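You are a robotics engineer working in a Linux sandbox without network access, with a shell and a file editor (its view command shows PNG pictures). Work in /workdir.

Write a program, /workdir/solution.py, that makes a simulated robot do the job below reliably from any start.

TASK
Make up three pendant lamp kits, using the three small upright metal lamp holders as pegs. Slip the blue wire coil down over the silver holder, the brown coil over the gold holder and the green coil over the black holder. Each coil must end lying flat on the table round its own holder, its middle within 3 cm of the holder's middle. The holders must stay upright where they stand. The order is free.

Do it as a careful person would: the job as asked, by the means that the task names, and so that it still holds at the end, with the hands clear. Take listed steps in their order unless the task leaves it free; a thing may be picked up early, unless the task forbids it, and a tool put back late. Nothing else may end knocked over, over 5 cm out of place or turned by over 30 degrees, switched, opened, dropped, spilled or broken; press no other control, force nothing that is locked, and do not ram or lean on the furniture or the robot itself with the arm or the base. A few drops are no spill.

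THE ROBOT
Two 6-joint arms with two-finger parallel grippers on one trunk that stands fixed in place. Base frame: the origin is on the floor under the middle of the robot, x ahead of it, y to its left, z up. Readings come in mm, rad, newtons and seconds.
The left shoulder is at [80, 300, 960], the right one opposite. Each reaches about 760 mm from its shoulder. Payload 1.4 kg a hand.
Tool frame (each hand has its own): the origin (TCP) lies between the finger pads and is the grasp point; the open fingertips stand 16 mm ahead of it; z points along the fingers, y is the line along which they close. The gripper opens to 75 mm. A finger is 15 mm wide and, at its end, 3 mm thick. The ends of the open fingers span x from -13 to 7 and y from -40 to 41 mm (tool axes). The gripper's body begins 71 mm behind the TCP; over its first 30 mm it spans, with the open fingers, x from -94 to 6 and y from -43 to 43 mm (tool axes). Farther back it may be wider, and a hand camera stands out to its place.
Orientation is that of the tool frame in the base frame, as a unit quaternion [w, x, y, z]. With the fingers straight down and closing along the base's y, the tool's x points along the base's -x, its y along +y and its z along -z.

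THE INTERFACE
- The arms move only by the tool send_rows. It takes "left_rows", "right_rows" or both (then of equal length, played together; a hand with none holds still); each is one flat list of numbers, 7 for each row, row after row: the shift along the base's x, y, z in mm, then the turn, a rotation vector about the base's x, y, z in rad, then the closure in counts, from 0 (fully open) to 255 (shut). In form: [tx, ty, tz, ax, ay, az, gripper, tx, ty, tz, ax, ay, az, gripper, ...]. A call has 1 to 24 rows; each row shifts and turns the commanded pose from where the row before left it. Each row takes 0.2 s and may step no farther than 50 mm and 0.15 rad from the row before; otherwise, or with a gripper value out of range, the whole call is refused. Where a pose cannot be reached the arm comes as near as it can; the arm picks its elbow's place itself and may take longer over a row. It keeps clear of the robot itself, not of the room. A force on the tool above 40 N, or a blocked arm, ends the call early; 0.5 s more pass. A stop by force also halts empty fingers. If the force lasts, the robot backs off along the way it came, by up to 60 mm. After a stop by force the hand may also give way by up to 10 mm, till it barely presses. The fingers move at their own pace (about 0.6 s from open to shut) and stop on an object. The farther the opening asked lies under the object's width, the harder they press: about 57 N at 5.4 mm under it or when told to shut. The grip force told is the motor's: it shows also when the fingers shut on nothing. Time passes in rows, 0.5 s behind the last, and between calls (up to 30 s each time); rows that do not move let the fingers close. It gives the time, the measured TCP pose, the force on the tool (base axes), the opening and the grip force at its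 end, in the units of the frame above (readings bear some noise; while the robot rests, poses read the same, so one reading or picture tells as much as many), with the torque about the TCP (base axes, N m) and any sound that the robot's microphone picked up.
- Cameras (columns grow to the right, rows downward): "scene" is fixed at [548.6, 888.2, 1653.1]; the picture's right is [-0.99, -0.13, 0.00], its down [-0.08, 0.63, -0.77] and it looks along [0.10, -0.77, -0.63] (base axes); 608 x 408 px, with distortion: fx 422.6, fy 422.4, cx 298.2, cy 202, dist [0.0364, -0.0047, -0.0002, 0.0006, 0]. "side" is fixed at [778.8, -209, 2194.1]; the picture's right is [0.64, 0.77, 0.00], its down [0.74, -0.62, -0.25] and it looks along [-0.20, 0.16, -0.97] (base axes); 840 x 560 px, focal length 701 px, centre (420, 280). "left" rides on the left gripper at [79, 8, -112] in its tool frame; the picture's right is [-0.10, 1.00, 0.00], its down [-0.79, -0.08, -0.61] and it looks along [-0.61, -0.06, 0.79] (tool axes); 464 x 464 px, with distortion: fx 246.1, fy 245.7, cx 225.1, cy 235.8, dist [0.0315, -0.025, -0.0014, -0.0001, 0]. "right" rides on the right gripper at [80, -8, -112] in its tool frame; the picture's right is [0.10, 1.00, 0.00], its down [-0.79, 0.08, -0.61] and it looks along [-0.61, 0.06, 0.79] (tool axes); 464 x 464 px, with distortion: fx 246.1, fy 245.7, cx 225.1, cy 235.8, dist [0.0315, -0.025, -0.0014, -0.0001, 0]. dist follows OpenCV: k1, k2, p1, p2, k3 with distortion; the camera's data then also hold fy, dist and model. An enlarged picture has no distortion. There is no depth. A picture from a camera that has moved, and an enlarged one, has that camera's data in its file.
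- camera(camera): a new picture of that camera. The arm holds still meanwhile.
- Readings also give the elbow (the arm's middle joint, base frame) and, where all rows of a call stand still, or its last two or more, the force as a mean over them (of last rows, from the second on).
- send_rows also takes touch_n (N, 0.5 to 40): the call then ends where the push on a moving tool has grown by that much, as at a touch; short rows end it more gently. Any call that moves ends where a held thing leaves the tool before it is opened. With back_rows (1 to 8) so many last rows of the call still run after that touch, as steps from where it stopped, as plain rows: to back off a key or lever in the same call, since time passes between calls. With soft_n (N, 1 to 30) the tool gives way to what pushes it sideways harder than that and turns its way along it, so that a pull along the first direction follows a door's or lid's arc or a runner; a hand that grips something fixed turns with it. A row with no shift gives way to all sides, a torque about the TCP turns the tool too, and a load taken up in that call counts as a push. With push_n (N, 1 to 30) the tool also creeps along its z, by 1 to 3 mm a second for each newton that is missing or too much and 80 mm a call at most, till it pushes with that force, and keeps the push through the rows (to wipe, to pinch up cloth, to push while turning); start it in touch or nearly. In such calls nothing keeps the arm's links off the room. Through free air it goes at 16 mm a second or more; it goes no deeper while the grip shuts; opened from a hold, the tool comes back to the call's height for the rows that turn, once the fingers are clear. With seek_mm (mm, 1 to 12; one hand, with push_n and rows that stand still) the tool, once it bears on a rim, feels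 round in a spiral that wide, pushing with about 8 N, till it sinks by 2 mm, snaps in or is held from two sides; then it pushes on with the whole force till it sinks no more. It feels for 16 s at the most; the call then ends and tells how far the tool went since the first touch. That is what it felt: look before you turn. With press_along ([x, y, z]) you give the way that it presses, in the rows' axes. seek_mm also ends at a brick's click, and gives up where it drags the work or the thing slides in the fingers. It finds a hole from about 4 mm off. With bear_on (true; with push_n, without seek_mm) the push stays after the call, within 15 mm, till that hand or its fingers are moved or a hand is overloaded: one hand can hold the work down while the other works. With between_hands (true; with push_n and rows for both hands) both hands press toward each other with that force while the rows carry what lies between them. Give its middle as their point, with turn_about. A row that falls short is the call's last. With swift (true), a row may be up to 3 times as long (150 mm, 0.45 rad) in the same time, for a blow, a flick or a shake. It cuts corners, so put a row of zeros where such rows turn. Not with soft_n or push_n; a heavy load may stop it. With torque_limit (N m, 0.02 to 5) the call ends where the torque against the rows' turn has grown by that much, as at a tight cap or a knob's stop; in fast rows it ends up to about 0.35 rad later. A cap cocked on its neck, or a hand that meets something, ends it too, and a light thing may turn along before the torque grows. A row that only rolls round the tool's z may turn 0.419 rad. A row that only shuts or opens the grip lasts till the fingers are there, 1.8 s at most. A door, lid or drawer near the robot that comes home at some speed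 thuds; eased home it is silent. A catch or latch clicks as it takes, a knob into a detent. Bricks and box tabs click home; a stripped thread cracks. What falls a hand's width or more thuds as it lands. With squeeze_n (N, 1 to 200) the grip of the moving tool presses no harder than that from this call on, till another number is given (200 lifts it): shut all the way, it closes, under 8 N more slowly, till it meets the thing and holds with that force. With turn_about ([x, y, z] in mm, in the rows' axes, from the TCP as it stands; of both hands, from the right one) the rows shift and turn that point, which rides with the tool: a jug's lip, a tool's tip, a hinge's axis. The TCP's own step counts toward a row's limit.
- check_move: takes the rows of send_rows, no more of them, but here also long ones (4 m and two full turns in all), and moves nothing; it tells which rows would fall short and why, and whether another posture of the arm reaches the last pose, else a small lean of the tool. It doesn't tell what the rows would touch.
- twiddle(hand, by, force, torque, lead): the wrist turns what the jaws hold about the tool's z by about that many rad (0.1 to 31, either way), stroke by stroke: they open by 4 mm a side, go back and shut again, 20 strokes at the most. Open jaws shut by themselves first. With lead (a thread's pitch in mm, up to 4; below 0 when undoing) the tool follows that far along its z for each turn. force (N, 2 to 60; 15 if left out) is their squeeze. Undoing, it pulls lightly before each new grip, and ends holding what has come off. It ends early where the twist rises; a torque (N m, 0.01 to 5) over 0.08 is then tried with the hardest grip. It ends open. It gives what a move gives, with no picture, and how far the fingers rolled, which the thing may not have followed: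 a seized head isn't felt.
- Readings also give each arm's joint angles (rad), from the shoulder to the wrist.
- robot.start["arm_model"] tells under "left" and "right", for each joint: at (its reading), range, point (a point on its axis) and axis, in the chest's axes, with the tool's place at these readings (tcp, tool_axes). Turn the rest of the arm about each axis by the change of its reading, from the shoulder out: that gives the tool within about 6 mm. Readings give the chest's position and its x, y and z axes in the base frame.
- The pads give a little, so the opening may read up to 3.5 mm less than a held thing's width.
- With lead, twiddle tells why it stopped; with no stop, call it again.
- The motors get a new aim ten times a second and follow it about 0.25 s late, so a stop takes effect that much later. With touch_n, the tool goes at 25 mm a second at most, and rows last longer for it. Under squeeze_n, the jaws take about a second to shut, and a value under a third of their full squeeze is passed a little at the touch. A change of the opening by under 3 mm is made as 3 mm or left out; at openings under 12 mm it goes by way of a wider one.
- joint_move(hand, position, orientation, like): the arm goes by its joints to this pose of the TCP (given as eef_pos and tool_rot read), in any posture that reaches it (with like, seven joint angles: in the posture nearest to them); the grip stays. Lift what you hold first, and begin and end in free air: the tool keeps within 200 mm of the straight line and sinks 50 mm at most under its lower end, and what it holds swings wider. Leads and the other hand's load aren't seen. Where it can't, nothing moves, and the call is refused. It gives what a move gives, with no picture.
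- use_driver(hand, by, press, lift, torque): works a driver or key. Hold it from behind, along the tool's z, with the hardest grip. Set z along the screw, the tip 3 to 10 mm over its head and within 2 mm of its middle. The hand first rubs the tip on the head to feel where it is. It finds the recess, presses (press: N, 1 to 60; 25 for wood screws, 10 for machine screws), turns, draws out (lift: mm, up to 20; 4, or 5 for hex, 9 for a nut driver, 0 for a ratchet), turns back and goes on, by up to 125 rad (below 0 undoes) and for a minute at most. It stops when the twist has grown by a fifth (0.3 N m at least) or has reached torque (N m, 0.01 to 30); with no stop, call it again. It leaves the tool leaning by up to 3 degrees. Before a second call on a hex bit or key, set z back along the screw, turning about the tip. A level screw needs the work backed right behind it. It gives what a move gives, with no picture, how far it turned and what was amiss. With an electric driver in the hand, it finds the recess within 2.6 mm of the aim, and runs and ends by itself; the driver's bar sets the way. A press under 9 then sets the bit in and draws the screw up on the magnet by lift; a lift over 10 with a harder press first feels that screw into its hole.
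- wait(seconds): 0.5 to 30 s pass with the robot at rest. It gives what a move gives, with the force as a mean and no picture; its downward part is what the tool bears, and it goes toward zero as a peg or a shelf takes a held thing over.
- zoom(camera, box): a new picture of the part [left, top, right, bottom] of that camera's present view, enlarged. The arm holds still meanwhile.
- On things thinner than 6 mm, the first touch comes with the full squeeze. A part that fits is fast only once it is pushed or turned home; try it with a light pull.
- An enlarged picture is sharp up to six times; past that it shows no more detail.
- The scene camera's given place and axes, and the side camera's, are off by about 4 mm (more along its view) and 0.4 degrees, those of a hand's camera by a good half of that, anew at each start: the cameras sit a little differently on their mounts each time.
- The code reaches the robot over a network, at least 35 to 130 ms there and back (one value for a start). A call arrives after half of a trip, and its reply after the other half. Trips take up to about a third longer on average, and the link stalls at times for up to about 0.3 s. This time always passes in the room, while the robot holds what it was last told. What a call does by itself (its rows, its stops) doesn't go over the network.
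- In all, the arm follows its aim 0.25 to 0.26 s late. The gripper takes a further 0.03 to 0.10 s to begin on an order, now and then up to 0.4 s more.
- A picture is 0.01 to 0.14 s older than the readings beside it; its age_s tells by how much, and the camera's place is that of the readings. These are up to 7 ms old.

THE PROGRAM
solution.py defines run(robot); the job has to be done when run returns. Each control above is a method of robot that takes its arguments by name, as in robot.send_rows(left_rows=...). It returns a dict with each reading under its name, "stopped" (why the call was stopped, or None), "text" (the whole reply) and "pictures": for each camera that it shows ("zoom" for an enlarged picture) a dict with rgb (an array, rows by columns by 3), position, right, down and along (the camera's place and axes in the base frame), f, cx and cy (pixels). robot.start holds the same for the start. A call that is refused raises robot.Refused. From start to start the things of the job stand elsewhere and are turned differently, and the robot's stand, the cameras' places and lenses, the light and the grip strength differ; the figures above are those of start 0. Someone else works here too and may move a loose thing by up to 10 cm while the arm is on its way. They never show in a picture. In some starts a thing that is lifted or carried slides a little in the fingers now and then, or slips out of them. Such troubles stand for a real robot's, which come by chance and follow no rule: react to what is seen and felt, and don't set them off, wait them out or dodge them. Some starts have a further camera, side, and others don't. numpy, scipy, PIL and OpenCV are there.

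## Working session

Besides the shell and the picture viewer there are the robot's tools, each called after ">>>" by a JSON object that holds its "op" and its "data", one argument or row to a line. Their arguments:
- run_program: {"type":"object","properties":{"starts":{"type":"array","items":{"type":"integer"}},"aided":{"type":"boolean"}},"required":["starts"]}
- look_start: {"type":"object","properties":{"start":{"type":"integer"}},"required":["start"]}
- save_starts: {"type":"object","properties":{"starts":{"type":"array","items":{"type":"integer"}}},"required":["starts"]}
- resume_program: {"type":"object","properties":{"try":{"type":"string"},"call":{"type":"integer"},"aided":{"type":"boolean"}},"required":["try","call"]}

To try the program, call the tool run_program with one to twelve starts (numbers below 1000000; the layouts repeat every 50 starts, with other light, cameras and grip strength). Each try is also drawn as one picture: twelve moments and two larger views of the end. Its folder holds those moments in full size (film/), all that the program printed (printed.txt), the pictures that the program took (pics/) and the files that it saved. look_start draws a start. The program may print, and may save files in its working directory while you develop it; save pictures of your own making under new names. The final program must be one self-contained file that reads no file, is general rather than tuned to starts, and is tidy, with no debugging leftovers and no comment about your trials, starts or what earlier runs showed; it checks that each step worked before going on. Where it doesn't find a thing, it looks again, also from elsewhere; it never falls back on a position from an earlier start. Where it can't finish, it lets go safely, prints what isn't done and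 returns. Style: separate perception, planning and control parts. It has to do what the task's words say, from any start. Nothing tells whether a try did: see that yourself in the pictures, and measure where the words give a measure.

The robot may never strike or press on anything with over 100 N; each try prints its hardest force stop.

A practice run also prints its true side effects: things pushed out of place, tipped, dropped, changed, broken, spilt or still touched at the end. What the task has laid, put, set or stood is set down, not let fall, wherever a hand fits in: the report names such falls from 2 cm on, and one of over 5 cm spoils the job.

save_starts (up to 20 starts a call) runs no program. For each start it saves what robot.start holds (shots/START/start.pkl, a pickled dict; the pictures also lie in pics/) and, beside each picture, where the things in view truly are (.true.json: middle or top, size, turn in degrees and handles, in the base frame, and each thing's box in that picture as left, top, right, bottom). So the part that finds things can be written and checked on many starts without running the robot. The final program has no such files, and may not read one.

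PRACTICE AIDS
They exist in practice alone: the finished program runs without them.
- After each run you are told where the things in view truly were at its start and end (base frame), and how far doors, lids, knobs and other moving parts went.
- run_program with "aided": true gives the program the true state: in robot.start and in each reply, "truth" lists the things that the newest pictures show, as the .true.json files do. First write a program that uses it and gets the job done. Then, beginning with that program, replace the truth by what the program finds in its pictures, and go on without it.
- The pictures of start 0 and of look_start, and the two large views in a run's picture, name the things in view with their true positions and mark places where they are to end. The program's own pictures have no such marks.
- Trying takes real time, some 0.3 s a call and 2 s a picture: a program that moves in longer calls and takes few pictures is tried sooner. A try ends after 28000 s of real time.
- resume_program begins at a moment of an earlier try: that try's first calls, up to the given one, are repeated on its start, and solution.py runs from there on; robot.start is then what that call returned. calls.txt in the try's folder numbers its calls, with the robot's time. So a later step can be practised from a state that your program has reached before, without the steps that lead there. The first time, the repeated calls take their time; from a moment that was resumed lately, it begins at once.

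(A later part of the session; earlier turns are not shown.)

```bash
cd /workdir/dev; cat src/00*.py src/10_common.py src/20_perception.py
```

```text
"""Slip three wire coils over three lamp holders.

A coil is gripped by its wall, carried with its far side raised, hooked over
its holder and set on its near edge. Easing the fingers apart then lowers it
flat. Lengths are in mm and angles in rad, in the base frame unless noted.

Parts: geometry, perception, planning, control, the job.
"""
from dataclasses import dataclass, replace
from itertools import combinations

import cv2
import numpy as np
from scipy import ndimage
from scipy.optimize import least_squares
from scipy.spatial.transform import Rotation

# =============================================================================
# Geometry
# =============================================================================

KITS = {"blue": "silver", "brown": "gold", "green": "black"}
COIL, HOLDER = "coil", "holder"
TOLERANCE = 28.0         # how far a coil's middle may be measured from its holder's at the end

TABLE_Z = 880.0

COIL_MID = 65.0          # radius of the middle of the wall
COIL_WALL = 13.0         # half the width of the wall
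COIL_HALF = 14.5         # half the height
COIL_CORNER = 5.0        # rounding of the wall's section
COIL_OUTER = COIL_MID + COIL_WALL
COIL_REACH = 83.0        # the wall bulges this far out at the ties and at every eighth of a turn from them

HOLDER_RADIUS = 22.0
HOLDER_HEIGHT = 62.0

UP = np.array([0.0, 0.0, 1.0])
DEG = np.pi / 180


def unit(v):
    return v / np.linalg.norm(v, axis=-1, keepdims=True)


def dot(a, b):
    return np.sum(a * b, axis=-1)


def level(azimuth):
    """Horizontal unit vector(s) at the given azimuth."""
    return np.stack([np.cos(azimuth), np.sin(azimuth), np.zeros_like(azimuth)], -1)


def turn(rotvec):
    return Rotation.from_rotvec(rotvec).as_matrix()


def rotvec(matrix):
    return Rotation.from_matrix(matrix).as_rotvec()


def angle_between(a, b):
    return np.arctan2(np.linalg.norm(np.cross(a, b)), a @ b)


def ground_distance(a, b):
    return float(np.linalg.norm(a[:2] - b[:2]))


def azimuth_of(v):
    return np.arctan2(v[..., 1], v[..., 0])


def wrap(angle):
    return (angle + np.pi) % (2 * np.pi) - np.pi


@dataclass(frozen=True)
class Pose:
    """A rigid frame: origin p and axes R (as columns). Both may be batches."""
    p: np.ndarray
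    R: np.ndarray

    def __matmul__(self, other):
        return Pose(self.point(other.p), self.R @ other.R)

    def __getitem__(self, index):
        return Pose(self.p[index], self.R[index])

    def point(self, local):
        return self.p + (self.R @ np.asarray(local, float)[..., None])[..., 0]

    def points(self, local):
        """The (n, 3) local points, placed by each pose of the batch."""
        return self.p[..., None, :] + local @ np.swapaxes(self.R, -1, -2)

    def inverse(self):
        back = np.swapaxes(self.R, -1, -2)
        return Pose(-(back @ self.p[..., None])[..., 0], back)

    def shifted(self, offset):
        return Pose(self.p + offset, self.R)

    @staticmethod
    def from_axes(p, x, y):
        p, x, y = np.broadcast_arrays(p, x, y)
        return Pose(p, np.stack([x, y, np.cross(x, y)], -1))

    @staticmethod
    def stack(poses):
        return Pose(np.array([pose.p for pose in poses]), np.array([pose.R for pose in poses]))


def interpolate(waypoints, step, turn_step):
    """Poses along straight legs through the waypoints, without the first one."""
    poses = []
    for a, b in zip(waypoints, waypoints[1:]):
        shift, swing = b.p - a.p, rotvec(b.R @ a.R.T)
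        count = int(max(np.linalg.norm(shift) / step, np.linalg.norm(swing) / turn_step)) + 1
        poses += [Pose(a.p + shift * k / count, turn(swing * k / count) @ a.R) for k in range(1, count + 1)]
    return poses


@dataclass(frozen=True)
class Ring:
    """Where a coil is: its middle and its axis."""
    centre: np.ndarray
    normal: np.ndarray

    @staticmethod
    def lying(xy):
        return Ring(np.array([xy[0], xy[1], TABLE_Z + COIL_HALF]), UP)

    @property
    def tilt(self):
        return angle_between(self.normal, UP)

    @property
    def height(self):
        """How far its lowest point is above the table."""
        drop = ((COIL_OUTER - COIL_CORNER) * np.sin(self.tilt)
                + (COIL_HALF - COIL_CORNER) * abs(np.cos(self.tilt)) + COIL_CORNER)
        return self.centre[2] - drop - TABLE_Z

    def at_height(self, height):
        return Ring(self.centre + (height - self.height) * UP, self.normal)

    def motion_to(self, other):
        """The least rigid motion that lays this ring on the other."""
        axis = np.cross(self.normal, other.normal) + 1e-12
        R = turn(unit(axis) * angle_between(self.normal, other.normal))
        return Pose(other.centre - R @ self.centre, R)

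    def moved(self, pose):
        return Ring(pose.point(self.centre), pose.R @ self.normal)

    def distance(self, points):
        """Signed distance of points from the coil's surface."""
        offset = points - self.centre
        height = offset @ self.normal
        radius = np.sqrt(np.maximum(dot(offset, offset) - height ** 2, 0))
        return box_distance(np.abs(radius - COIL_MID) - COIL_WALL + COIL_CORNER,
                            np.abs(height) - COIL_HALF + COIL_CORNER) - COIL_CORNER

    def wall_points(self, count):
        """Points round the middle of the wall."""
        across = unit(np.cross(self.normal, np.eye(3)[np.argmin(np.abs(self.normal))]))
        axes = np.array([across, np.cross(self.normal, across), self.normal])
        return self.centre + COIL_MID * level(np.arange(count) * 2 * np.pi / count) @ axes


def box_distance(a, b):
    """Signed distance from a rectangle, given the excess over its two half sizes."""
    return np.hypot(np.maximum(a, 0), np.maximum(b, 0)) + np.minimum(np.maximum(a, b), 0)


def holder_distance(foot, points):
    """Signed distance of points from the holder that stands at foot."""
    offset = points - foot
    return box_distance(np.hypot(offset[..., 0], offset[..., 1]) - HOLDER_RADIUS,
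                        offset[..., 2] - HOLDER_HEIGHT)


class World:
    """What is known of the table. Coils, their ties' azimuths and their holders' feet go by the coil's colour."""

    def __init__(self, clutter):
        self.coils, self.ties, self.holders = {}, {}, {}
        self.clutter = clutter

    def places(self):
        return {**{(COIL, colour): ring.centre for colour, ring in self.coils.items()},
                **{(HOLDER, colour): foot for colour, foot in self.holders.items()}}

    def knows(self, colour):
        return colour in self.coils and colour in self.holders

    def offset(self, colour):
        return ground_distance(self.coils[colour].centre, self.holders[colour])

    def encircles(self, colour):
        return self.knows(colour) and self.coils[colour].tilt < 12 * DEG and self.offset(colour) < 40

    def is_seated(self, colour):
        return self.knows(colour) and self.coils[colour].tilt == 0 and self.offset(colour) < TOLERANCE

    def clearance(self, points, but_coil=None, but_holder=None):
        """Distance of the points from the nearest coil or holder."""
        distances = [ring.distance(points) for colour, ring in self.coils.items() if colour != but_coil]
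        distances += [holder_distance(foot, points) for colour, foot in self.holders.items() if colour != but_holder]
        return np.min([np.full(points.shape[:-1], np.inf), *distances], axis=0)


# =============================================================================
# Perception
# =============================================================================

# Colours are pairs (log red/green, log green/blue); paints are relative to the wood.
WOOD = np.array([0.13, 0.19])

LEAST_LEAN = 6 * DEG     # a coil that rests on anything but the table leans more than this
SURE_COIL = 0.4          # support from which a coil's fit counts as a measurement
SURE_HOLDER = 0.5        # score from which a holder counts as seen


class View:
    """A distortion-free picture with its camera's pose (x right, y down, z along)."""

    def __init__(self, picture, pose):
        self.pose = pose
        self.focal = np.array([picture["f"], picture.get("fy", picture["f"])], float)
        self.middle = np.array([picture["cx"], picture["cy"]], float)
        rgb = np.ascontiguousarray(picture["rgb"])
        if np.any(picture.get("dist", 0)):
            lens = np.diag([*self.focal, 1.0])
            lens[:2, 2] = self.middle
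            rgb = cv2.undistort(rgb, lens, np.asarray(picture["dist"], float))
        self.size = np.array(rgb.shape[1::-1])
        self.log = np.log(cv2.GaussianBlur(rgb.astype(np.float32), (0, 0), 0.8) + 4)
        self.light = self.log.mean(axis=2)
        hue = self.log[..., :2] - self.log[..., 1:]
        wood = self._wood_pixels(hue)
        self.tint = hue - np.median(hue[wood], axis=0)
        self.wood_light = float(np.median(self.light[wood]))
        self.paint = {colour: paint_mask(self.tint, colour) for colour in KITS}
        self.coils = ndimage.binary_opening(np.any(list(self.paint.values()), axis=0), np.ones((4, 4)))

    def _wood_pixels(self, hue):
        wood = (np.abs(hue - WOOD) < [0.08, 0.09]).all(axis=2) & (self.light > 3.8)
        return wood if wood.any() else np.ones_like(wood)

    def project(self, points):
        local = (points - self.pose.p) @ self.pose.R
        depth = np.where(local[..., 2:] > 1, local[..., 2:], 1e-3)
        return local[..., :2] / depth * self.focal + self.middle

    def rays(self, pixels):
        flat = (pixels - self.middle) / self.focal
        return unit(np.column_stack([flat, np.ones(len(flat))])) @ self.pose.R.T

    def contains(self, pixels, border=0):
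        return ((pixels >= border) & (pixels <= self.size - 1 - border)).all(axis=-1)

    def pixels_per_mm(self, point):
        return self.focal[0] / max((point - self.pose.p) @ self.pose.R[:, 2], 1.0)


def sample(image, pixels):
    """The image's values at the pixels; zero outside of it."""
    flat = np.clip(pixels, -10, 1e4).astype(np.float32).reshape(-1, 2)
    padded = np.resize(flat, (len(flat) // 1024 + 1, 1024, 2))
    values = cv2.remap(np.asarray(image, np.float32), padded, None, cv2.INTER_LINEAR)
    return values.reshape(-1, *image.shape[2:])[:len(flat)].reshape(pixels.shape[:-1] + image.shape[2:])


def table_grid(area, step, z):
    x, y = np.meshgrid(*(np.arange(lo, hi + step / 2, step) for lo, hi in area.T), indexing="ij")
    return np.stack([x, y, np.full_like(x, z)], -1)


def around(point, reach):
    return np.array([point[:2] - reach, point[:2] + reach])


# ---- coils ------------------------------------------------------------------

def paint_mask(tint, colour):
    """The pixels that have the colour of this coil."""
    red, yellow = tint[..., 0], tint[..., 1]
    if colour == "blue":
        mask = (0.5 * red + 0.86 * yellow < -0.36) & (yellow < 0.7 * red)
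    elif colour == "green":
        mask = (0.9 * red - 0.42 * yellow < -0.2) & (yellow > -0.12)
    else:
        mask = (red - 0.5 * np.maximum(yellow, 0) > 0.085) & (red < 0.5) & (yellow > -0.05) & (yellow < 0.22)
    return ndimage.binary_opening(mask, np.ones((2, 2)))


def spot_coil(view, colour, area):
    """The likeliest place of a lying coil in the area, and the share of its wall seen there."""
    step = 4.0
    margin = COIL_OUTER + 30
    grid = table_grid(area + [[-margin], [margin]], step, TABLE_Z + 1.4 * COIL_HALF)
    painted = sample(view.paint[colour], view.project(grid))
    span = np.arange(-int(margin / step), int(margin / step) + 1) * step
    radius = np.hypot(*np.meshgrid(span, span))
    wall = np.abs(radius - COIL_MID) < COIL_WALL - 2
    clear = (radius < 25) | ((radius > COIL_OUTER + 16) & (radius < margin))
    kernel = wall / wall.sum() - 0.7 * clear / clear.sum()
    inner = (slice(len(span) // 2, -(len(span) // 2)),) * 2
    score = cv2.filter2D(painted, -1, kernel.astype(np.float32))[inner]
    best = np.unravel_index(np.argmax(score), score.shape)
    return Ring.lying(grid[inner][best]), float(score[best])


class Outline:
    """Sight rays through the edge of a coil's paint in one view, where the dark hand doesn't border it."""

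    def __init__(self, view, colour, near, slack=35.0):
        groove = int(np.clip(3 * view.pixels_per_mm(near.centre), 1, 7)) | 1
        mask = cv2.morphologyEx(view.paint[colour].astype(np.uint8), cv2.MORPH_CLOSE,
                                cv2.getStructuringElement(cv2.MORPH_ELLIPSE, (groove, groove)))
        patches = ndimage.label(mask)[0]
        on_wall = view.project(near.wall_points(180))
        on_wall = on_wall[view.contains(on_wall)].astype(int)
        mask &= np.isin(patches, patches[on_wall[:, 1], on_wall[:, 0]])
        soft = cv2.GaussianBlur(mask.astype(np.float32), (0, 0), 1.5)
        rows, columns = np.nonzero(mask > cv2.erode(mask, cv2.getStructuringElement(cv2.MORPH_CROSS, (3, 3))))
        slope_down, slope_right = np.gradient(soft)
        outward = -unit(np.column_stack([slope_right[rows, columns], slope_down[rows, columns]]) + 1e-9)
        pixels = np.column_stack([columns, rows]) + 0.5 * outward
        beyond = pixels + 3 * outward
        keep = (view.contains(beyond, 6) & (sample(soft, beyond) < 0.15)
                & (sample(soft, pixels - 2 * outward) > 0.7) & (sample(view.light, beyond) > view.wood_light - 1.3))
        self.origin = view.pose.p
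        self.rays = view.rays(pixels[keep])
        self.rays = self.rays[self.misses(near) < slack]
        self.rays = self.rays[::len(self.rays) // 250 + 1]

    def misses(self, ring):
        """By how much each ray misses the coil; negative where it passes through."""
        depths = (self.rays @ (ring.centre - self.origin))[:, None] + np.linspace(-84, 84, 57)
        return ring.distance(self.origin + self.rays[:, None] * np.maximum(depths, 0)[..., None]).min(axis=1)

    def grazed_sectors(self, ring, sectors=24):
        """Which sectors of the coil's circumference the outline touches."""
        grazing = self.rays[np.abs(self.misses(ring)) < 2.0]
        apart = np.linalg.norm(np.cross(grazing[:, None], ring.wall_points(sectors) - self.origin), axis=2)
        return np.bincount(apart.argmin(axis=1), minlength=sectors) >= 2


@dataclass(frozen=True)
class CoilFit:
    ring: Ring
    support: float      # share of the coil's circumference at which its outline was found
    misfit: float       # what is left unexplained; comparable between fits to the same outlines
    leans: bool = False

    @property
    def at_rest(self):
        return self.ring.at_height(0) if self.leans else Ring.lying(self.ring.centre)


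def fit_coil(outlines, guess, height_spread, tilt_spread):
    """Fit the coil's solid to its outlines. The spreads say how far it may rise and tilt from the guess."""
    outlines = [outline for outline in outlines if len(outline.rays) >= 25]
    if not outlines:
        return CoilFit(guess, 0.0, np.inf)
    axes = unit(guess.wall_points(4)[:2] - guess.centre)

    def ring_at(x):
        return Ring(guess.centre + x[:3], unit(guess.normal + x[3:5] @ axes / COIL_MID))

    def residuals(x, softness):
        ring, swellings = ring_at(x), x[5:]
        parts = [x[:3] / 40, x[3:5] / COIL_MID / tilt_spread, swellings / 0.6,
                 [(ring.height - guess.height) / height_spread]]
        for outline, swelling in zip(outlines, swellings):
            misses = outline.misses(ring) - swelling
            robust = misses / np.hypot(1, misses / np.where(misses < 0, softness, 2 * softness))
            parts.append(robust * np.sqrt(40 / max(len(misses), 125)))
        return np.concatenate(parts)

    def jacobian(x, softness):
        here = residuals(x, softness)
        return np.column_stack([(residuals(x + step, softness) - here) / 0.1 for step in 0.1 * np.eye(len(x))])

    def solve(softnesses):
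        x = np.zeros(5 + len(outlines))
        for softness in softnesses:
            result = least_squares(residuals, x, jacobian, args=(softness,), method="lm", max_nfev=20, xtol=1e-3)
            x = result.x
        return result

    result = min(solve((10.0, 3.0, 1.2)), solve((3.0, 1.2)), key=lambda result: result.cost)
    ring = ring_at(result.x)
    support = np.any([outline.grazed_sectors(ring) for outline in outlines], axis=0).mean()
    return CoilFit(ring, float(support), result.cost)


def fit_resting_coil(views, colour, area, height_spread=1.0, tilt_spread=0.1 * DEG):
    """Find a coil that lies flat or leans on something. The spreads allow for doubt about the cameras' poses."""
    flat, seen = max((spot_coil(view, colour, area) for view in views), key=lambda spot: spot[1], default=(None, 0))
    if seen < 0.12:
        return CoilFit(flat, 0.0, np.inf)
    outlines = [Outline(view, colour, flat, slack=60.0) for view in views]
    lying = fit_coil(outlines, flat, height_spread, tilt_spread)
    tilted = [Ring(flat.centre, turn(20 * DEG * level(way)) @ UP).at_height(0) for way in np.arange(4) * np.pi / 2]
    leaning = min((fit_coil(outlines, guess, height_spread, 20 * DEG) for guess in tilted), key=lambda fit: fit.misfit)
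    if leaning.ring.tilt > LEAST_LEAN + tilt_spread and leaning.misfit < lying.misfit - 4:
        return replace(leaning, leans=True)
    return lying


def settle_on_clutter(views, colour, ring, clutter):
    """The lying ring, or the slightly tilted one if it is seen to rest on the rim of something beside it."""
    if clutter.distance(ring.centre) > COIL_REACH + 15:
        return ring
    tilted = fit_coil([Outline(view, colour, ring) for view in views], ring, 1.0, 20 * DEG).ring
    downhill = 10 * level(azimuth_of(tilted.normal))
    rests = tilted.tilt > 1.7 * DEG and clutter.distance(ring.centre + downhill) > clutter.distance(ring.centre) + 3
    return tilted.at_height(0) if rests else ring


def tie_azimuth(views, ring):
    """The azimuth of the two white ties that face each other across the coil."""
    step = 2 * DEG
    ways = level(np.arange(180) * step)
    ways = unit(ways - np.outer(ways @ ring.normal, ring.normal))
    top = ring.centre + COIL_HALF * ring.normal + ways[:, None] * (COIL_MID + np.arange(-7, 6, 4))[:, None]
    lights = [sample(view.light, view.project(top)).mean(axis=1) for view in views]
    peaks = sum(ndimage.white_tophat(light, 9, mode="wrap") for light in lights)
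    return step * np.argmax(ndimage.gaussian_filter1d(peaks[:90] + peaks[90:], 1, mode="wrap"))


# ---- holders ----------------------------------------------------------------

# Circles that show as edges on a holder: radius, height, and how much of each faces the camera.
HOLDER_CIRCLES = ((21.0, 62.0, 180 * DEG), (16.5, 62.0, 180 * DEG), (24.5, 43.0, 105 * DEG), (22.0, 1.0, 85 * DEG))


def edge_field(view, blur):
    """Per pixel: the edge's direction as a doubled-angle vector, and whether the coils leave it in view."""
    log = cv2.GaussianBlur(view.log, (0, 0), blur)
    dx, dy = (cv2.Sobel(log, -1, *order) * (blur + 0.8) / 8 for order in ((1, 0), (0, 1)))
    xx, yy, xy = ((a * b).mean(axis=2) for a, b in ((dx, dx), (dy, dy), (dx, dy)))
    strength = xx + yy + 0.03 ** 2
    in_view = ~ndimage.binary_dilation(view.coils, iterations=3)
    return np.dstack([(xx - yy) / strength * in_view, 2 * xy / strength * in_view, in_view]).astype(np.float32)


def holder_edges(toward):
    """Points on a holder's edges, from its foot, and their tangents, seen from the azimuth toward."""
    points, tangents = [], []
    for radius, height, half in HOLDER_CIRCLES:
        count = round(half / (9 * DEG))
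        azimuths = toward + half * (2 * np.arange(count) + 1 - count) / count
        points.append(radius * level(azimuths) + height * UP)
        tangents.append(level(azimuths + np.pi / 2))
    for side in (-1, 1):
        heights = np.linspace(4, 34, 7)[:, None]
        points.append(HOLDER_RADIUS * level(toward + side * np.pi / 2) + heights * UP)
        tangents.append(np.tile(UP, (len(heights), 1)))
    return np.concatenate(points), np.concatenate(tangents)


def holder_scores(view, field, feet):
    """How well a holder standing at each of the feet, which lie close together, explains the edges."""
    middle = feet.reshape(-1, 3).mean(axis=0)
    points, tangents = holder_edges(azimuth_of(view.pose.p - middle))
    along = unit(view.project(middle + points + tangents) - view.project(middle + points) + 1e-9)
    wanted = np.column_stack([along[:, 1] ** 2 - along[:, 0] ** 2, -2 * along[:, 0] * along[:, 1]])
    found = sample(field, view.project(feet[..., None, :] + points))
    return dot(found[..., :2], wanted).sum(axis=-1) / np.maximum(found[..., 2].sum(axis=-1), 0.75 * len(points))


def holder_finish(view, foot):
    """Whether the holder at foot is gold, black or silver."""
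    azimuths = np.linspace(0, 2 * np.pi, 24, endpoint=False)
    body = view.project(foot + np.concatenate([14 * level(azimuths) + z * UP for z in (35, 48, 60)]))
    body = body[view.contains(body) & (sample(view.coils, body) < 0.5)]
    ground = view.project(foot + np.concatenate([r * level(azimuths) for r in (45, 70, 100)]))
    ground = ground[view.contains(ground) & (sample(view.coils, ground) < 0.5)]
    if not len(body) or not len(ground):
        return None
    if np.median(sample(view.tint, body)[:, 1]) > 0.14:
        return "gold"
    shade = np.median(sample(view.light, body)) - np.percentile(sample(view.light, ground), 65)
    return "black" if shade < -1.05 else "silver"


@dataclass(frozen=True)
class HolderFit:
    foot: np.ndarray
    finish: str
    score: float


def find_holders(view, area, floor=TABLE_Z, least=0.25):
    """The holders that stand in the area, the clearest first."""
    step, block = 3.0, 40
    grid = table_grid(area, step, floor)
    scale = view.pixels_per_mm(grid.mean(axis=(0, 1)))
    field = edge_field(view, max(0.5, 0.9 * scale))
    score = np.zeros(grid.shape[:2])
    for i in range(0, grid.shape[0], block):
        for j in range(0, grid.shape[1], block):
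            feet = grid[i:i + block, j:j + block]
            if view.contains(view.project(feet + 40 * UP)).any():
                score[i:i + block, j:j + block] = holder_scores(view, field, feet)
    peaks = (score == ndimage.maximum_filter(score, 15)) & (score > 0.6 * least)
    field = edge_field(view, max(0.4, 0.5 * scale))
    fits = []
    for foot in grid[peaks][np.argsort(-score[peaks])[:12]]:
        feet = table_grid(around(foot, 4.0), 0.5, floor).reshape(-1, 3)
        fine = holder_scores(view, field, feet)
        if fine.max() > least:
            foot = feet[np.argmax(fine)]
            fits.append(HolderFit(foot, holder_finish(view, foot), float(fine.max())))
    return sorted(fits, key=lambda fit: -fit.score)


def refind_holder(view, world, colour):
    """This kit's holder, where it stood or moved nearby; None if it can't be seen."""
    last = world.holders[colour]
    others = [foot for other, foot in world.holders.items() if other != colour]
    for fit in find_holders(view, around(last, 125.0)):
        if any(ground_distance(fit.foot, foot) < 40 for foot in others):
            continue
        if fit.score > SURE_HOLDER and (fit.finish == KITS[colour] or ground_distance(fit.foot, last) < 25):
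            return fit
    return None


def mean_foot(fits):
    return np.average([fit.foot for fit in fits], axis=0, weights=[fit.score ** 2 for fit in fits])


# ---- other things on the table ----------------------------------------------

class Clutter:
    """Large things on the far part of the table: where there is no coil and none of the views shows bare wood."""
    AREA = np.array([[520.0, -680.0], [1000.0, 560.0]])
    STEP = 4.0
    LEAST_RADIUS = 50.0
    HEIGHT = 150.0

    def __init__(self, views=(), coils=()):
        grid = table_grid(self.AREA, self.STEP, TABLE_Z + 3)
        seen, bare = np.zeros((2, *grid.shape[:2]), bool)
        for view in views:
            pixels = view.project(grid)
            warmth = sample(cv2.GaussianBlur(view.tint.sum(axis=2), (0, 0), 1), pixels)
            wood = (warmth > -0.075) & (warmth < 0.3) & (sample(view.light, pixels) > view.wood_light - 0.7)
            seen |= view.contains(pixels)
            bare |= ndimage.binary_opening(wood, np.ones((3, 3)))
        patches = ndimage.label(bare)[0]
        bare &= np.bincount(patches.ravel())[patches] > 400
        for ring in coils:
            bare |= np.linalg.norm(grid - ring.centre, axis=-1) < COIL_OUTER
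        core = self._distance_from(bare) > self.LEAST_RADIUS
        solid = seen & (self._distance_from(core) <= self.LEAST_RADIUS)
        self.map = self._distance_from(solid) - self._distance_from(~solid)

    def _distance_from(self, mask):
        return self.STEP * ndimage.distance_transform_edt(~mask) if mask.any() else np.full(mask.shape, 1000.0)

    def distance(self, points):
        """Signed distance of the points from the clutter's outline on the table."""
        within = np.clip(points[..., :2], *self.AREA)
        cells = (within - self.AREA[0]) / self.STEP
        return sample(self.map, cells[..., ::-1]) + np.linalg.norm(points[..., :2] - within, axis=-1)

    def clearance(self, points):
        """Distance of the points from the clutter, taken as a steep mound."""
        heights = points[..., 2] - TABLE_Z
        return np.maximum(self.distance(points) + 0.3 * heights, heights - self.HEIGHT)


# ---- cameras ----------------------------------------------------------------

def picture_pose(picture):
    u, _, vt = np.linalg.svd(np.array([picture["right"], picture["down"], picture["along"]], float).T)
    return Pose(np.array(picture["position"], float), u @ vt)


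class Camera:
    """A camera that stands still, used through enlarged pictures. Its pose may be off by the doubt (mm, rad)."""

    def __init__(self, robot, name, pose=None, doubt=(5.0, 0.4 * DEG)):
        self.robot, self.name, self.doubt = robot, name, doubt
        picture = robot.start["pictures"][name]
        self.pose = pose or picture_pose(picture)
        self.overview = View(picture, self.pose)

    def close_up(self, area, top=110.0):
        """A view of this area of the table up to that height; None if it lies outside the picture."""
        corners = np.array([[x, y, TABLE_Z + z] for x in area[:, 0] for y in area[:, 1] for z in (0, top)])
        pixels = np.clip(self.overview.project(corners), 0, self.overview.size)
        low, high = pixels.min(axis=0), pixels.max(axis=0)
        if (high - low).min() < 20:
            return None
        reply = self.robot.zoom(camera=self.name, box=[int(edge) for edge in (*low, *high)])
        return View(reply["pictures"]["zoom"], self.pose)


def close_ups(cameras, *points, reach):
    area = np.array([np.min(points, axis=0)[:2] - reach, np.max(points, axis=0)[:2] + reach])
    return [view for camera in cameras if (view := camera.close_up(area))]


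def sight_things(tiles):
    """What one camera's views of their areas show, as {(kind, colour): (score, point)}."""
    colours = {finish: colour for colour, finish in KITS.items()}
    sightings = []
    for view, area in tiles:
        for colour in KITS:
            ring, seen = spot_coil(view, colour, area)
            if seen > 0.3:
                fit = fit_coil([Outline(view, colour, ring)], ring, 1.0, 0.1 * DEG)
                sightings.append((fit.support + seen, (COIL, colour), fit.ring.centre))
        sightings += [(fit.score, (HOLDER, colours[fit.finish]), fit.foot)
                      for fit in find_holders(view, area) if fit.score > SURE_HOLDER and fit.finish]
    return {thing: (score, point) for score, thing, point in sorted(sightings, key=lambda sighting: sighting[0])}


def reproject(point, old, new):
    """Where a point that a camera at the old pose saw lies, at the same height, if it was at the new pose."""
    ray = (new @ old.inverse()).point(point) - new.p
    return new.p + ray * (point[2] - new.p[2]) / ray[2]


def reconcile(cameras, sightings, known):
    """Poses for the cameras with which their sightings agree with each other and with the known places."""
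    doubts = np.array([np.repeat(camera.doubt, 3) for camera in cameras])

    def poses_at(x):
        return [Pose(camera.pose.p + change[:3], turn(change[3:]) @ camera.pose.R)
                for camera, change in zip(cameras, x.reshape(-1, 6) * doubts)]

    def gaps_at(x):
        places = [{thing: reproject(point, camera.pose, pose) for thing, (_, point) in seen.items()}
                  for camera, pose, seen in zip(cameras, poses_at(x), sightings)]
        return np.reshape([(a[thing] - b[thing])[:2] for a, b in combinations([known, *places], 2)
                           for thing in a if thing in b], (-1, 2))

    start = np.zeros(doubts.size)
    same = np.linalg.norm(gaps_at(start), axis=1) < 120

    def residuals(x):
        gaps = gaps_at(x)[same].ravel() / 1.5
        return np.concatenate([x, gaps / (1 + gaps ** 2 / 4) ** 0.25])

    return poses_at(least_squares(residuals, start).x)cat: 'src/00*.py': No such file or directory
```

```bash
cd /workdir/dev; cat src/30_planning.py
```

```text
# =============================================================================
# Planning
# =============================================================================
# A "frame" rides on a coil: its origin is the foot, the lower outer edge under the grip; x points to
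# the coil's middle and z along its axis. Its heading is the azimuth of x, its tilt the rise of x.

OPEN_GAP = 58.0          # finger gaps: to straddle the wall, holding it, and to leave it
HELD_GAP = 24.0
LEAVE_GAP = 46.0
FINGERTIP = 16.0         # how far the fingers reach beyond the TCP
PAD = np.array([-8.0, 0.0, -14.0])      # in tool axes: the middle of where the fingers bear on the wall
CARRY_HEIGHT = 26.0      # of the coil's foot over the table
EASY_REACH = 520.0       # up to this far from the shoulder, a coil is easily picked up
NEAREST_X = 430.0        # no coil is set down nearer to the table's front edge
IMPOSSIBLE = 1000.0      # a cost from here on rules a move out

COIL_IN_FRAME = Ring(np.array([COIL_OUTER, 0.0, COIL_HALF]), UP)
COIL_SURFACE = np.concatenate([
    COIL_IN_FRAME.centre + radius * level(np.arange(20) * np.pi / 10) + (COIL_CORNER - COIL_HALF) * UP
    for radius in (COIL_MID - COIL_WALL + COIL_CORNER, COIL_OUTER - COIL_CORNER)])


# ---- the arm ----------------------------------------------------------------

class Chain:
    """An arm's kinematics: a yaw joint, three pitch joints, a sideways swing and a roll."""

    def __init__(self, start, name):
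        model, moving = start["arm_model"][name], [0, 1, 3, 4, 5, 6]
        chest = np.array(start["chest position"])
        pivots = np.array(model["point"])[moving] + chest
        tool = Pose(np.array(model["tcp"]) + chest, np.array(model["tool_axes"]).T)
        in_tool = tool.inverse().points(pivots)
        self.root = np.array([*pivots[0, :2], pivots[1, 2]])
        self.offset = np.linalg.norm(pivots[1] - self.root)
        self.upper, self.fore = np.linalg.norm(np.diff(pivots[1:4], axis=0), axis=1)
        self.wrist = np.array([in_tool[5, 0], 0.0, in_tool[4, 2]])
        self.link = in_tool[4, 2] - in_tool[3, 2]
        angles = self.solve(tool)[0]
        signs = np.sign(dot(self.place(angles)[2], np.array(model["axis"])[moving]))
        travel = np.array(model["range"])[moving].T - np.array(model["at"])[moving]
        self.lowest, self.highest = np.sort(angles + signs * travel, axis=0)
        self.lowest[2] = max(self.lowest[2], 0.1)

    def solve(self, tool):
        """The joint angles for the tool's pose(s), and how much farther the arm could stretch."""
        wrist, x, z = tool.point(self.wrist) - self.root, tool.R[..., 0], tool.R[..., 2]
        yaw = azimuth_of(wrist)
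        ahead = level(yaw)
        pitch = np.arctan2(-z[..., 2], dot(z, ahead))
        swing = np.arcsin(np.clip(dot(z, np.cross(UP, ahead)), -1, 1))
        out = dot(wrist, ahead) - self.offset - self.link * np.cos(pitch)
        rise = wrist[..., 2] + self.link * np.sin(pitch)
        span = np.hypot(out, rise)
        bend = np.arccos(np.clip((span ** 2 - self.upper ** 2 - self.fore ** 2) / (2 * self.upper * self.fore), -1, 1))
        shoulder = np.arctan2(-rise, out) - np.arctan2(self.fore * np.sin(bend), self.upper + self.fore * np.cos(bend))
        under = -ahead * np.sin(pitch)[..., None] - UP * np.cos(pitch)[..., None]
        roll = np.arctan2(dot(np.cross(under, x), z), dot(under, x))
        angles = np.stack([yaw, shoulder, bend, pitch - shoulder - bend, swing, roll], -1)
        return angles, self.upper + self.fore - span

    def place(self, angles):
        """The tool's pose at these angles, and a point on each joint's axis and its direction."""
        ahead, left = level(angles[0]), level(angles[0] + np.pi / 2)
        pitches = np.cumsum([0, *angles[1:4], np.pi / 2])
        ways = np.outer(np.cos(pitches), ahead) - np.outer(np.sin(pitches), UP)
        lengths = np.array([[self.offset], [self.upper], [self.fore], [self.link], [0.0]])
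        pivots = np.vstack([self.root, self.root + np.cumsum(lengths * ways, axis=0)])
        z = ways[3] * np.cos(angles[4]) + left * np.sin(angles[4])
        x = turn(z * angles[5]) @ ways[4]
        at_wrist = Pose.from_axes(pivots[5], x, np.cross(z, x))
        tool = Pose(at_wrist.point(-self.wrist), at_wrist.R)
        return tool, pivots, np.array([UP, left, left, left, -ways[4], z])


class Arm:
    """An arm's chain, and how its tool truly lies against what the motors read."""

    def __init__(self, start, name):
        self.name = name
        self.chain = Chain(start, name)
        self.shift, self.skew = np.zeros(3), np.eye(3)

    def truly(self, read):
        return Pose(read.p + self.shift, self.skew @ read.R)

    def as_read(self, tool):
        return Pose(tool.p - self.shift, self.skew.T @ tool.R)

    def calibrate(self, read, tool):
        self.shift, self.skew = tool.p - read.p, tool.R @ read.R.T

    def angles(self, tool):
        return self.chain.solve(self.as_read(tool))[0]

    def bearing(self, point):
        return azimuth_of(point - self.chain.root)

    def raised_pose(self, bearing, radius, height, lean=0.0):
        """The hand over the table at this bearing and distance from the shoulder, leaning outward."""
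        p = self.chain.root * [1, 1, 0] + radius * level(bearing) + (TABLE_Z + height) * UP
        return Pose.from_axes(p, -level(bearing) * np.cos(lean) - UP * np.sin(lean), level(bearing + np.pi / 2))

    def rest_pose(self):
        return self.raised_pose(np.sign(self.chain.root[1]) * 25 * DEG, 200.0, 130.0)

    def lookout_poses(self):
        inward = -np.sign(self.chain.root[1])
        return [self.raised_pose(inward * 20 * DEG, 260.0, 235.0, 30 * DEG),
                self.raised_pose(0.0, 340.0, 250.0, 38 * DEG)]

    def distance(self, points):
        return np.linalg.norm((points - self.chain.root)[..., :2], axis=-1)

    def strain(self, tools):
        """The cost of coming near the end of the reach or of a joint's travel."""
        angles, slack = self.chain.solve(self.as_read(tools))
        travel = np.minimum(angles - self.chain.lowest, self.chain.highest - angles)
        return 3 * shortfall(slack, 50.0, 3.0) + shortfall(travel.min(axis=-1), 14 * DEG, 4 * DEG)


# ---- costs ------------------------------------------------------------------

def shortfall(value, ample, least):
    """0 where the value is ample, 1 at the least that will do, impossible below that."""
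    lack = np.clip((ample - value) / (ample - least), 0, 3)
    return lack ** 2 + IMPOSSIBLE * (lack > 1)


def gripper_points(gap):
    """Points on the gripper's surface, in tool axes: the fingers' ends, and all behind them."""
    def fingers(backs):
        return [(x, side * (gap / 2 + 3 + 22 * back), 16 - 80 * back)
                for back in backs for side in (-1, 1) for x in (7, -3 - 38 * back, -13 - 77 * back)]

    body = [(x, y, z) for x in (6, -27, -60, -94) for y in (-43, 0, 43) for z in (-71, -101)]
    motor = [(-44 + x, y, z) for x, y, _ in 32 * level(np.arange(6) * np.pi / 3) for z in (-135, -170)]
    stalk = [(x, y, -122) for x in (25, 50) for y in (-12, 12)]
    camera = [(x, y, z) for x in (74, 100) for y in (-20, 20) for z in (-108, -134)]
    return np.array(fingers((0, 0.25))), np.array(fingers((0.5, 0.75, 1)) + body + motor + stalk + camera)


def clutter_cost(world, points):
    """The cost of coming near clutter. It rules nothing out, as places hidden from the cameras look like clutter."""
    return np.clip(1 - world.clutter.clearance(points).min(axis=-1) / 25, 0, 2) ** 2


def hand_cost(arm, tools, gap, world, colour):
    """The cost of the tool's poses; the fingers may touch the coil of that colour."""
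    ends, rest = (tools.points(points) for points in gripper_points(gap))
    room = np.minimum(world.clearance(ends, colour).min(axis=-1), world.clearance(rest, colour).min(axis=-1))
    headroom = rest[..., 2].min(axis=-1) - TABLE_Z
    return (arm.strain(tools) + 2 * shortfall(room, 25.0, 2.0) + shortfall(headroom, 25.0, 3.0)
            + clutter_cost(world, rest))


def held_cost(arm, frames, grip, world, colour):
    """The cost of holding the coil at these frames."""
    surface = frames.points(COIL_SURFACE)
    room = world.clearance(surface, colour).min(axis=-1) - COIL_CORNER
    return (hand_cost(arm, frames @ grip, HELD_GAP, world, colour) + 2 * shortfall(room, 22.0, 1.0)
            + clutter_cost(world, surface))


def lying_room(places, world, colour, but_holder=None):
    """How far the coil would be from the other coils and the holders if it lay at these places."""
    return world.clearance(places * [1, 1, 0] + (TABLE_Z + COIL_HALF) * UP, colour, but_holder) - COIL_REACH


def spot_cost(arm, places, world, colour):
    """The cost of leaving the coil at these places, to pick it up again."""
    room = np.minimum(lying_room(places, world, colour), world.clutter.distance(places) - COIL_REACH)
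    too_far = np.maximum(arm.distance(places) - EASY_REACH, 0)
    return 5 * np.clip(1 - room / 30, 0, 2) ** 2 + (too_far / 70) ** 2 + IMPOSSIBLE * (places[..., 0] < NEAREST_X)


def grid(*values):
    """Every combination of the values, as flat arrays."""
    return [axis.ravel() for axis in np.meshgrid(*values, indexing="ij")]


# ---- frames and grips -------------------------------------------------------

def frame_on(ring, way):
    """The frame on this ring whose x axis is nearest to the given way(s)."""
    x = unit(way - dot(way, ring.normal)[..., None] * ring.normal)
    return Pose.from_axes(ring.centre - COIL_OUTER * x - COIL_HALF * ring.normal, x, np.cross(ring.normal, x))


def frame_at(foot, heading, tilt):
    x = level(heading) * np.cos(tilt)[..., None] + UP * np.sin(tilt)[..., None]
    return Pose.from_axes(foot, x, level(heading + np.pi / 2))


def heading_of(frames):
    return azimuth_of(frames.R[..., 0])


def laid_flat(frames):
    """Where the coil's middle comes to lie when it sinks flat about its foot."""
    return frames.p + COIL_OUTER * level(heading_of(frames))


def grip_pose(side, lean, cant=0.0):
    """The tool in the frame. Its fingers straddle the wall down to the table, lean along it and cant across it."""
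    across, down = np.array([np.cos(cant), 0.0, np.sin(cant)]), np.array([np.sin(cant), 0.0, -np.cos(cant)])
    y, z = side * across, down * np.cos(lean) - np.array([0.0, side * np.sin(lean), 0.0])
    x = np.cross(y, z)
    p = (across @ [COIL_WALL, 0.0, COIL_HALF]) * across - FINGERTIP * down
    p[1] = -PAD @ [x[1], y[1], z[1]]
    return Pose.from_axes(p, x, y)


def grip_of(hold):
    """The tool in the frame of a coil that lies like this in the tool's axes."""
    return frame_on(hold, np.array([0.0, np.sign(hold.centre[1]), 0.0])).inverse()


def lifted(poses):
    return poses.shifted(CARRY_HEIGHT * UP)


def withdrawn(tools):
    """Where the hand comes from before it grips, and goes to after it lets go."""
    return tools.shifted(40 * UP - 40 * tools.R[..., 2])


# ---- setting a coil down ----------------------------------------------------

@dataclass(frozen=True)
class Hook:
    """How the coil goes over its holder. Each field may be a batch."""
    heading: np.ndarray
    tilt: np.ndarray
    depth: np.ndarray        # from the coil's foot to the holder's middle: along the heading
    aside: np.ndarray        # and to the left of it

    def __getitem__(self, index):
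        return Hook(self.heading[index], self.tilt[index], self.depth[index], self.aside[index])

    def frame(self, holder, height, short=0.0):
        reach = ((self.depth + short)[..., None] * level(self.heading)
                 + self.aside[..., None] * level(self.heading + np.pi / 2))
        return frame_at(holder - reach + height * UP, self.heading, self.tilt)

    def before(self, holder):
        return self.frame(holder, CARRY_HEIGHT + 4, 45.0)

    def over(self, holder):
        return self.frame(holder, CARRY_HEIGHT)

    def down(self, holder):
        return self.frame(holder, 0.0)


def swing_room(frames, holder):
    """By how much the coil's inside clears the holder as it sinks flat about its foot."""
    rim = HOLDER_RADIUS * level(np.arange(16) * np.pi / 8)
    outline = holder + np.concatenate([rim, rim + HOLDER_HEIGHT * UP]) - frames.p[..., None, :] * [1, 1, 0]
    heading = heading_of(frames)[..., None]
    ahead = np.hypot(dot(outline, level(heading)), outline[..., 2] - TABLE_Z)
    across = dot(outline, level(heading + np.pi / 2))
    return COIL_MID - COIL_WALL - np.hypot(ahead - COIL_OUTER, across).max(axis=-1)


def best_seats(headings, world, colour):
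    """For each heading: the best depth and aside, which lay the coil clear of its neighbours, and their cost."""
    holder = world.holders[colour]
    depths, asides = grid(np.arange(68.0, 89.0, 2), np.arange(-18.0, 19.0, 3))
    frames = Hook(*np.broadcast_arrays(headings[:, None], 0.0, depths, asides)).down(holder)
    middles = laid_flat(frames)
    crowding = np.clip(COIL_REACH + 4 - world.clutter.distance(middles), 0, 60)
    costs = (2 * shortfall(swing_room(frames, holder), 18.0, 4.0) + (crowding / 11) ** 2
             + 2 * shortfall(lying_room(middles, world, colour, colour), 10.0, -12.0)
             + (np.linalg.norm(middles - holder, axis=-1) / 25) ** 2)
    best = costs.argmin(axis=1)
    return depths[best], asides[best], costs.min(axis=1)


def hook_options(arm, world, colour):
    """All ways for this arm to hook the coil over its holder, and what they cost whatever the grip."""
    sideways = np.arange(-64, 65, 8) * DEG
    headings = arm.bearing(world.holders[colour]) + sideways
    depths, asides, costs = best_seats(headings, world, colour)
    k, tilts = grid(np.arange(len(headings)), np.arange(32, 61, 4) * DEG)
    return (Hook(headings[k], tilts, depths[k], asides[k]),
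            costs[k] + 0.3 * (sideways[k] / (45 * DEG)) ** 2 + ((tilts - 30 * DEG) / (15 * DEG)) ** 2)


def hook_costs(arm, hooks, grip, world, colour):
    holder = world.holders[colour]
    opened = hooks.down(holder) @ grip
    return np.max([hand_cost(arm, hooks.before(holder) @ grip, HELD_GAP, world, colour),
                   hand_cost(arm, hooks.over(holder) @ grip, HELD_GAP, world, colour),
                   hand_cost(arm, opened, LEAVE_GAP, world, colour),
                   hand_cost(arm, withdrawn(opened), LEAVE_GAP, world, colour)], axis=0)


@dataclass(frozen=True)
class Carry:
    cost: float
    hook: Hook
    frames: list             # waypoints up to just before the holder


def plan_route(arm, start, hook, grip, world, colour):
    """The lowest clear way for the held coil from its present frame to the hook."""
    goal, heading, tilt = hook.before(world.holders[colour]), heading_of(start), np.arcsin(start.R[2, 0])
    routes = []
    for height, back, first_tilt in zip(*grid((CARRY_HEIGHT + 4, 55.0, 90.0), (0.0, 35.0), (tilt, hook.tilt))):
        foot = np.array([*start.p[:2], TABLE_Z + height]) - back * level(heading)
        frames = [frame_at(foot, heading, first_tilt), goal.shifted((foot[2] - goal.p[2]) * UP), goal]
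        path = Pose.stack(interpolate([start, *frames], 20.0, 10 * DEG)[1:])
        detour = (height - CARRY_HEIGHT) / 50 + back / 150 + abs(first_tilt - tilt) / 4
        routes.append(Carry(held_cost(arm, path, grip, world, colour).max() + detour, hook, frames))
    return min(routes, key=lambda route: route.cost)


def turning_cost(a, b):
    return 0.4 * (wrap(a - b) / (60 * DEG)) ** 2


def plan_carry(arm, start, grip, world, colour):
    """The best way to bring the held coil from its present frame to its holder."""
    hooks, costs = hook_options(arm, world, colour)
    costs = costs + hook_costs(arm, hooks, grip, world, colour) + turning_cost(hooks.heading, heading_of(start))
    carries = []
    for k in np.argsort(costs)[:5]:
        route = plan_route(arm, start, hooks[k], grip, world, colour)
        carries.append(replace(route, cost=route.cost + costs[k]))
    return min(carries, key=lambda carry: carry.cost)


def plan_put_down(arm, start, grip, world, colour):
    """A frame on the table, straight back from this one, at which the held coil can be laid down clear."""
    heading, backs = heading_of(start), np.arange(0.0, 240.0, 15)
    feet = np.array([*start.p[:2], TABLE_Z]) - backs[:, None] * level(heading)
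    frames = frame_at(feet, np.full_like(backs, heading), np.full_like(backs, np.arcsin(start.R[2, 0])))
    going = np.maximum.accumulate(held_cost(arm, lifted(frames), grip, world, colour))
    return frames[np.argmin(going + spot_cost(arm, laid_flat(frames), world, colour) + backs / 200)]


# ---- taking hold of a coil --------------------------------------------------

@dataclass(frozen=True)
class Pick:
    """How to take a coil: to carry it to its holder or, given a goal (from the holder's foot), to slide it there."""
    cost: float
    arm: Arm
    colour: str
    heading: float
    grip: Pose
    goal: np.ndarray = None

    def tool(self, ring):
        return frame_on(ring, level(self.heading)) @ self.grip


def bulge_cost(headings, tie):
    """The cost of gripping near a bulge of the wall, off which the coil would roll aside when it is let go."""
    from_flat = wrap(8 * (headings - tie) + np.pi) / 8
    return (from_flat / (10 * DEG)) ** 2


def pick_headings(arm, world, colour):
    """The headings at which this arm might grip the coil, and their costs."""
    tie = world.ties[colour]
    headings = tie + np.arange(48) * 7.5 * DEG
    headings = wrap(headings[np.abs(wrap(headings - arm.bearing(world.coils[colour].centre))) < 120 * DEG])
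    return headings, bulge_cost(headings, tie)


def pick_costs(arm, tools, world, colour):
    return np.max([hand_cost(arm, pose, OPEN_GAP, world, colour) for pose in (tools, withdrawn(tools))], axis=0)


def plan_pick(arm, world, colour):
    """The best grip to carry this coil by, judged by the whole way to its holder."""
    ring, options = world.coils[colour], []
    headings, bulges = pick_headings(arm, world, colour)
    hooks, seating = hook_options(arm, world, colour)
    for side, lean in zip(*grid((-1, 1), np.arange(0, 50, 8) * DEG)):
        grip = grip_pose(side, lean)
        taking = pick_costs(arm, frame_on(ring, level(headings)) @ grip, world, colour) + bulges
        if taking.min() < IMPOSSIBLE:
            hooking = seating + hook_costs(arm, hooks, grip, world, colour)
            costs = taking[:, None] + hooking + turning_cost(headings[:, None], hooks.heading)
            i, k = np.unravel_index(np.argmin(costs), costs.shape)
            options.append((costs[i, k] + (lean / (30 * DEG)) ** 2, headings[i], grip, hooks[k]))
    picks = []
    for cost, heading, grip, hook in sorted(options, key=lambda option: option[0])[:5]:
        route = plan_route(arm, lifted(frame_on(ring, level(heading))), hook, grip, world, colour)
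        picks.append(Pick(cost + route.cost, arm, colour, heading, grip))
    return cheapest(picks)


def better_seat(world, colour):
    """The way that a coil round its holder has to slide to lie well inside the tolerance and off any clutter."""
    radii, azimuths = grid(np.arange(0.0, 25.0, 3), np.arange(36) * 10 * DEG)
    places = world.holders[colour] + radii[:, None] * level(azimuths)
    costs = 0.02 * radii ** 2 - np.minimum(world.clutter.distance(places), COIL_REACH + 15)
    way = (places[np.argmin(costs)] - world.coils[colour].centre) * [1, 1, 0]
    return way if np.linalg.norm(way) > 4 else None


def way_nearer(arm, world, colour):
    """A clear way to slide the coil to where it is easier to pick up."""
    centre = world.coils[colour].centre
    lengths, azimuths = np.arange(0.0, 220.0, 15), arm.bearing(centre) + np.arange(100, 261, 10) * DEG
    ways = lengths[:, None, None] * level(azimuths)
    room = lying_room(centre + ways, world, colour)
    blocked = np.minimum.accumulate(room, axis=0) < min(room[0, 0] - 1, 6.0)
    costs = spot_cost(arm, centre + ways, world, colour) + IMPOSSIBLE * blocked + lengths[:, None] / 300
    way = ways[np.unravel_index(np.argmin(costs), costs.shape)]
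    return way if way.any() else None


def plan_slide(arm, world, colour):
    """The best grip to slide this coil by, and where to."""
    ring, picks = world.coils[colour], []
    way = better_seat(world, colour) if world.encircles(colour) else way_nearer(arm, world, colour)
    if way is None or ring.tilt > 15 * DEG:
        return None
    headings, bulges = pick_headings(arm, world, colour)
    askew = 1 + np.cos(headings - azimuth_of(way))
    for side, lean, cant in zip(*grid((-1, 1), np.arange(0, 50, 12) * DEG, np.arange(0, 31, 10) * DEG)):
        grip = grip_pose(side, lean, cant)
        tools = frame_on(ring, level(headings)) @ grip
        costs = (pick_costs(arm, tools, world, colour) + pick_costs(arm, tools.shifted(way), world, colour)
                 + bulges / 2 + 3 * askew + (lean / (30 * DEG)) ** 2 + (cant / (20 * DEG)) ** 2)
        best = np.argmin(costs)
        picks.append(Pick(costs[best], arm, colour, headings[best], grip, ring.centre + way - world.holders[colour]))
    return cheapest(picks)


def cheapest(picks):
    return min((pick for pick in picks if pick and pick.cost < IMPOSSIBLE), key=lambda pick: pick.cost, default=None)


def plan_move(arms, world, colour):
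    """What to do next with this coil: carry it to its holder or, where that isn't needed or possible, slide it."""
    carrying = None if world.encircles(colour) else cheapest(plan_pick(arm, world, colour) for arm in arms)
    return carrying or cheapest(plan_slide(arm, world, colour) for arm in arms)


# ---- moving the empty hand --------------------------------------------------

def plan_transit(arm, start, goal, world):
    """Tool poses along even turns of the joints, by way of raised poses where the direct way is tight."""
    def path_through(waypoints):
        angles = [arm.angles(pose) for pose in waypoints]
        steps = [np.linspace(a, b, int(np.abs(b - a).max() / 0.08) + 2)[1:] for a, b in zip(angles, angles[1:])]
        return [arm.truly(arm.chain.place(step)[0]) for step in np.concatenate(steps)]

    def cost(path):
        points = Pose.stack(path).points(np.concatenate(gripper_points(OPEN_GAP)))
        room = np.minimum(world.clearance(points), points[..., 2] - TABLE_Z - HOLDER_HEIGHT / 2).min(axis=-1)
        return shortfall(room, 45.0, 0.0).sum() + 0.02 * len(path)

    near, far = (arm.raised_pose(arm.bearing(pose.p), 340.0, 190.0, 15 * DEG) for pose in (start, goal))
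    return min((path_through([start, *via, goal]) for via in ([], [near], [far], [near, far])), key=cost)
```

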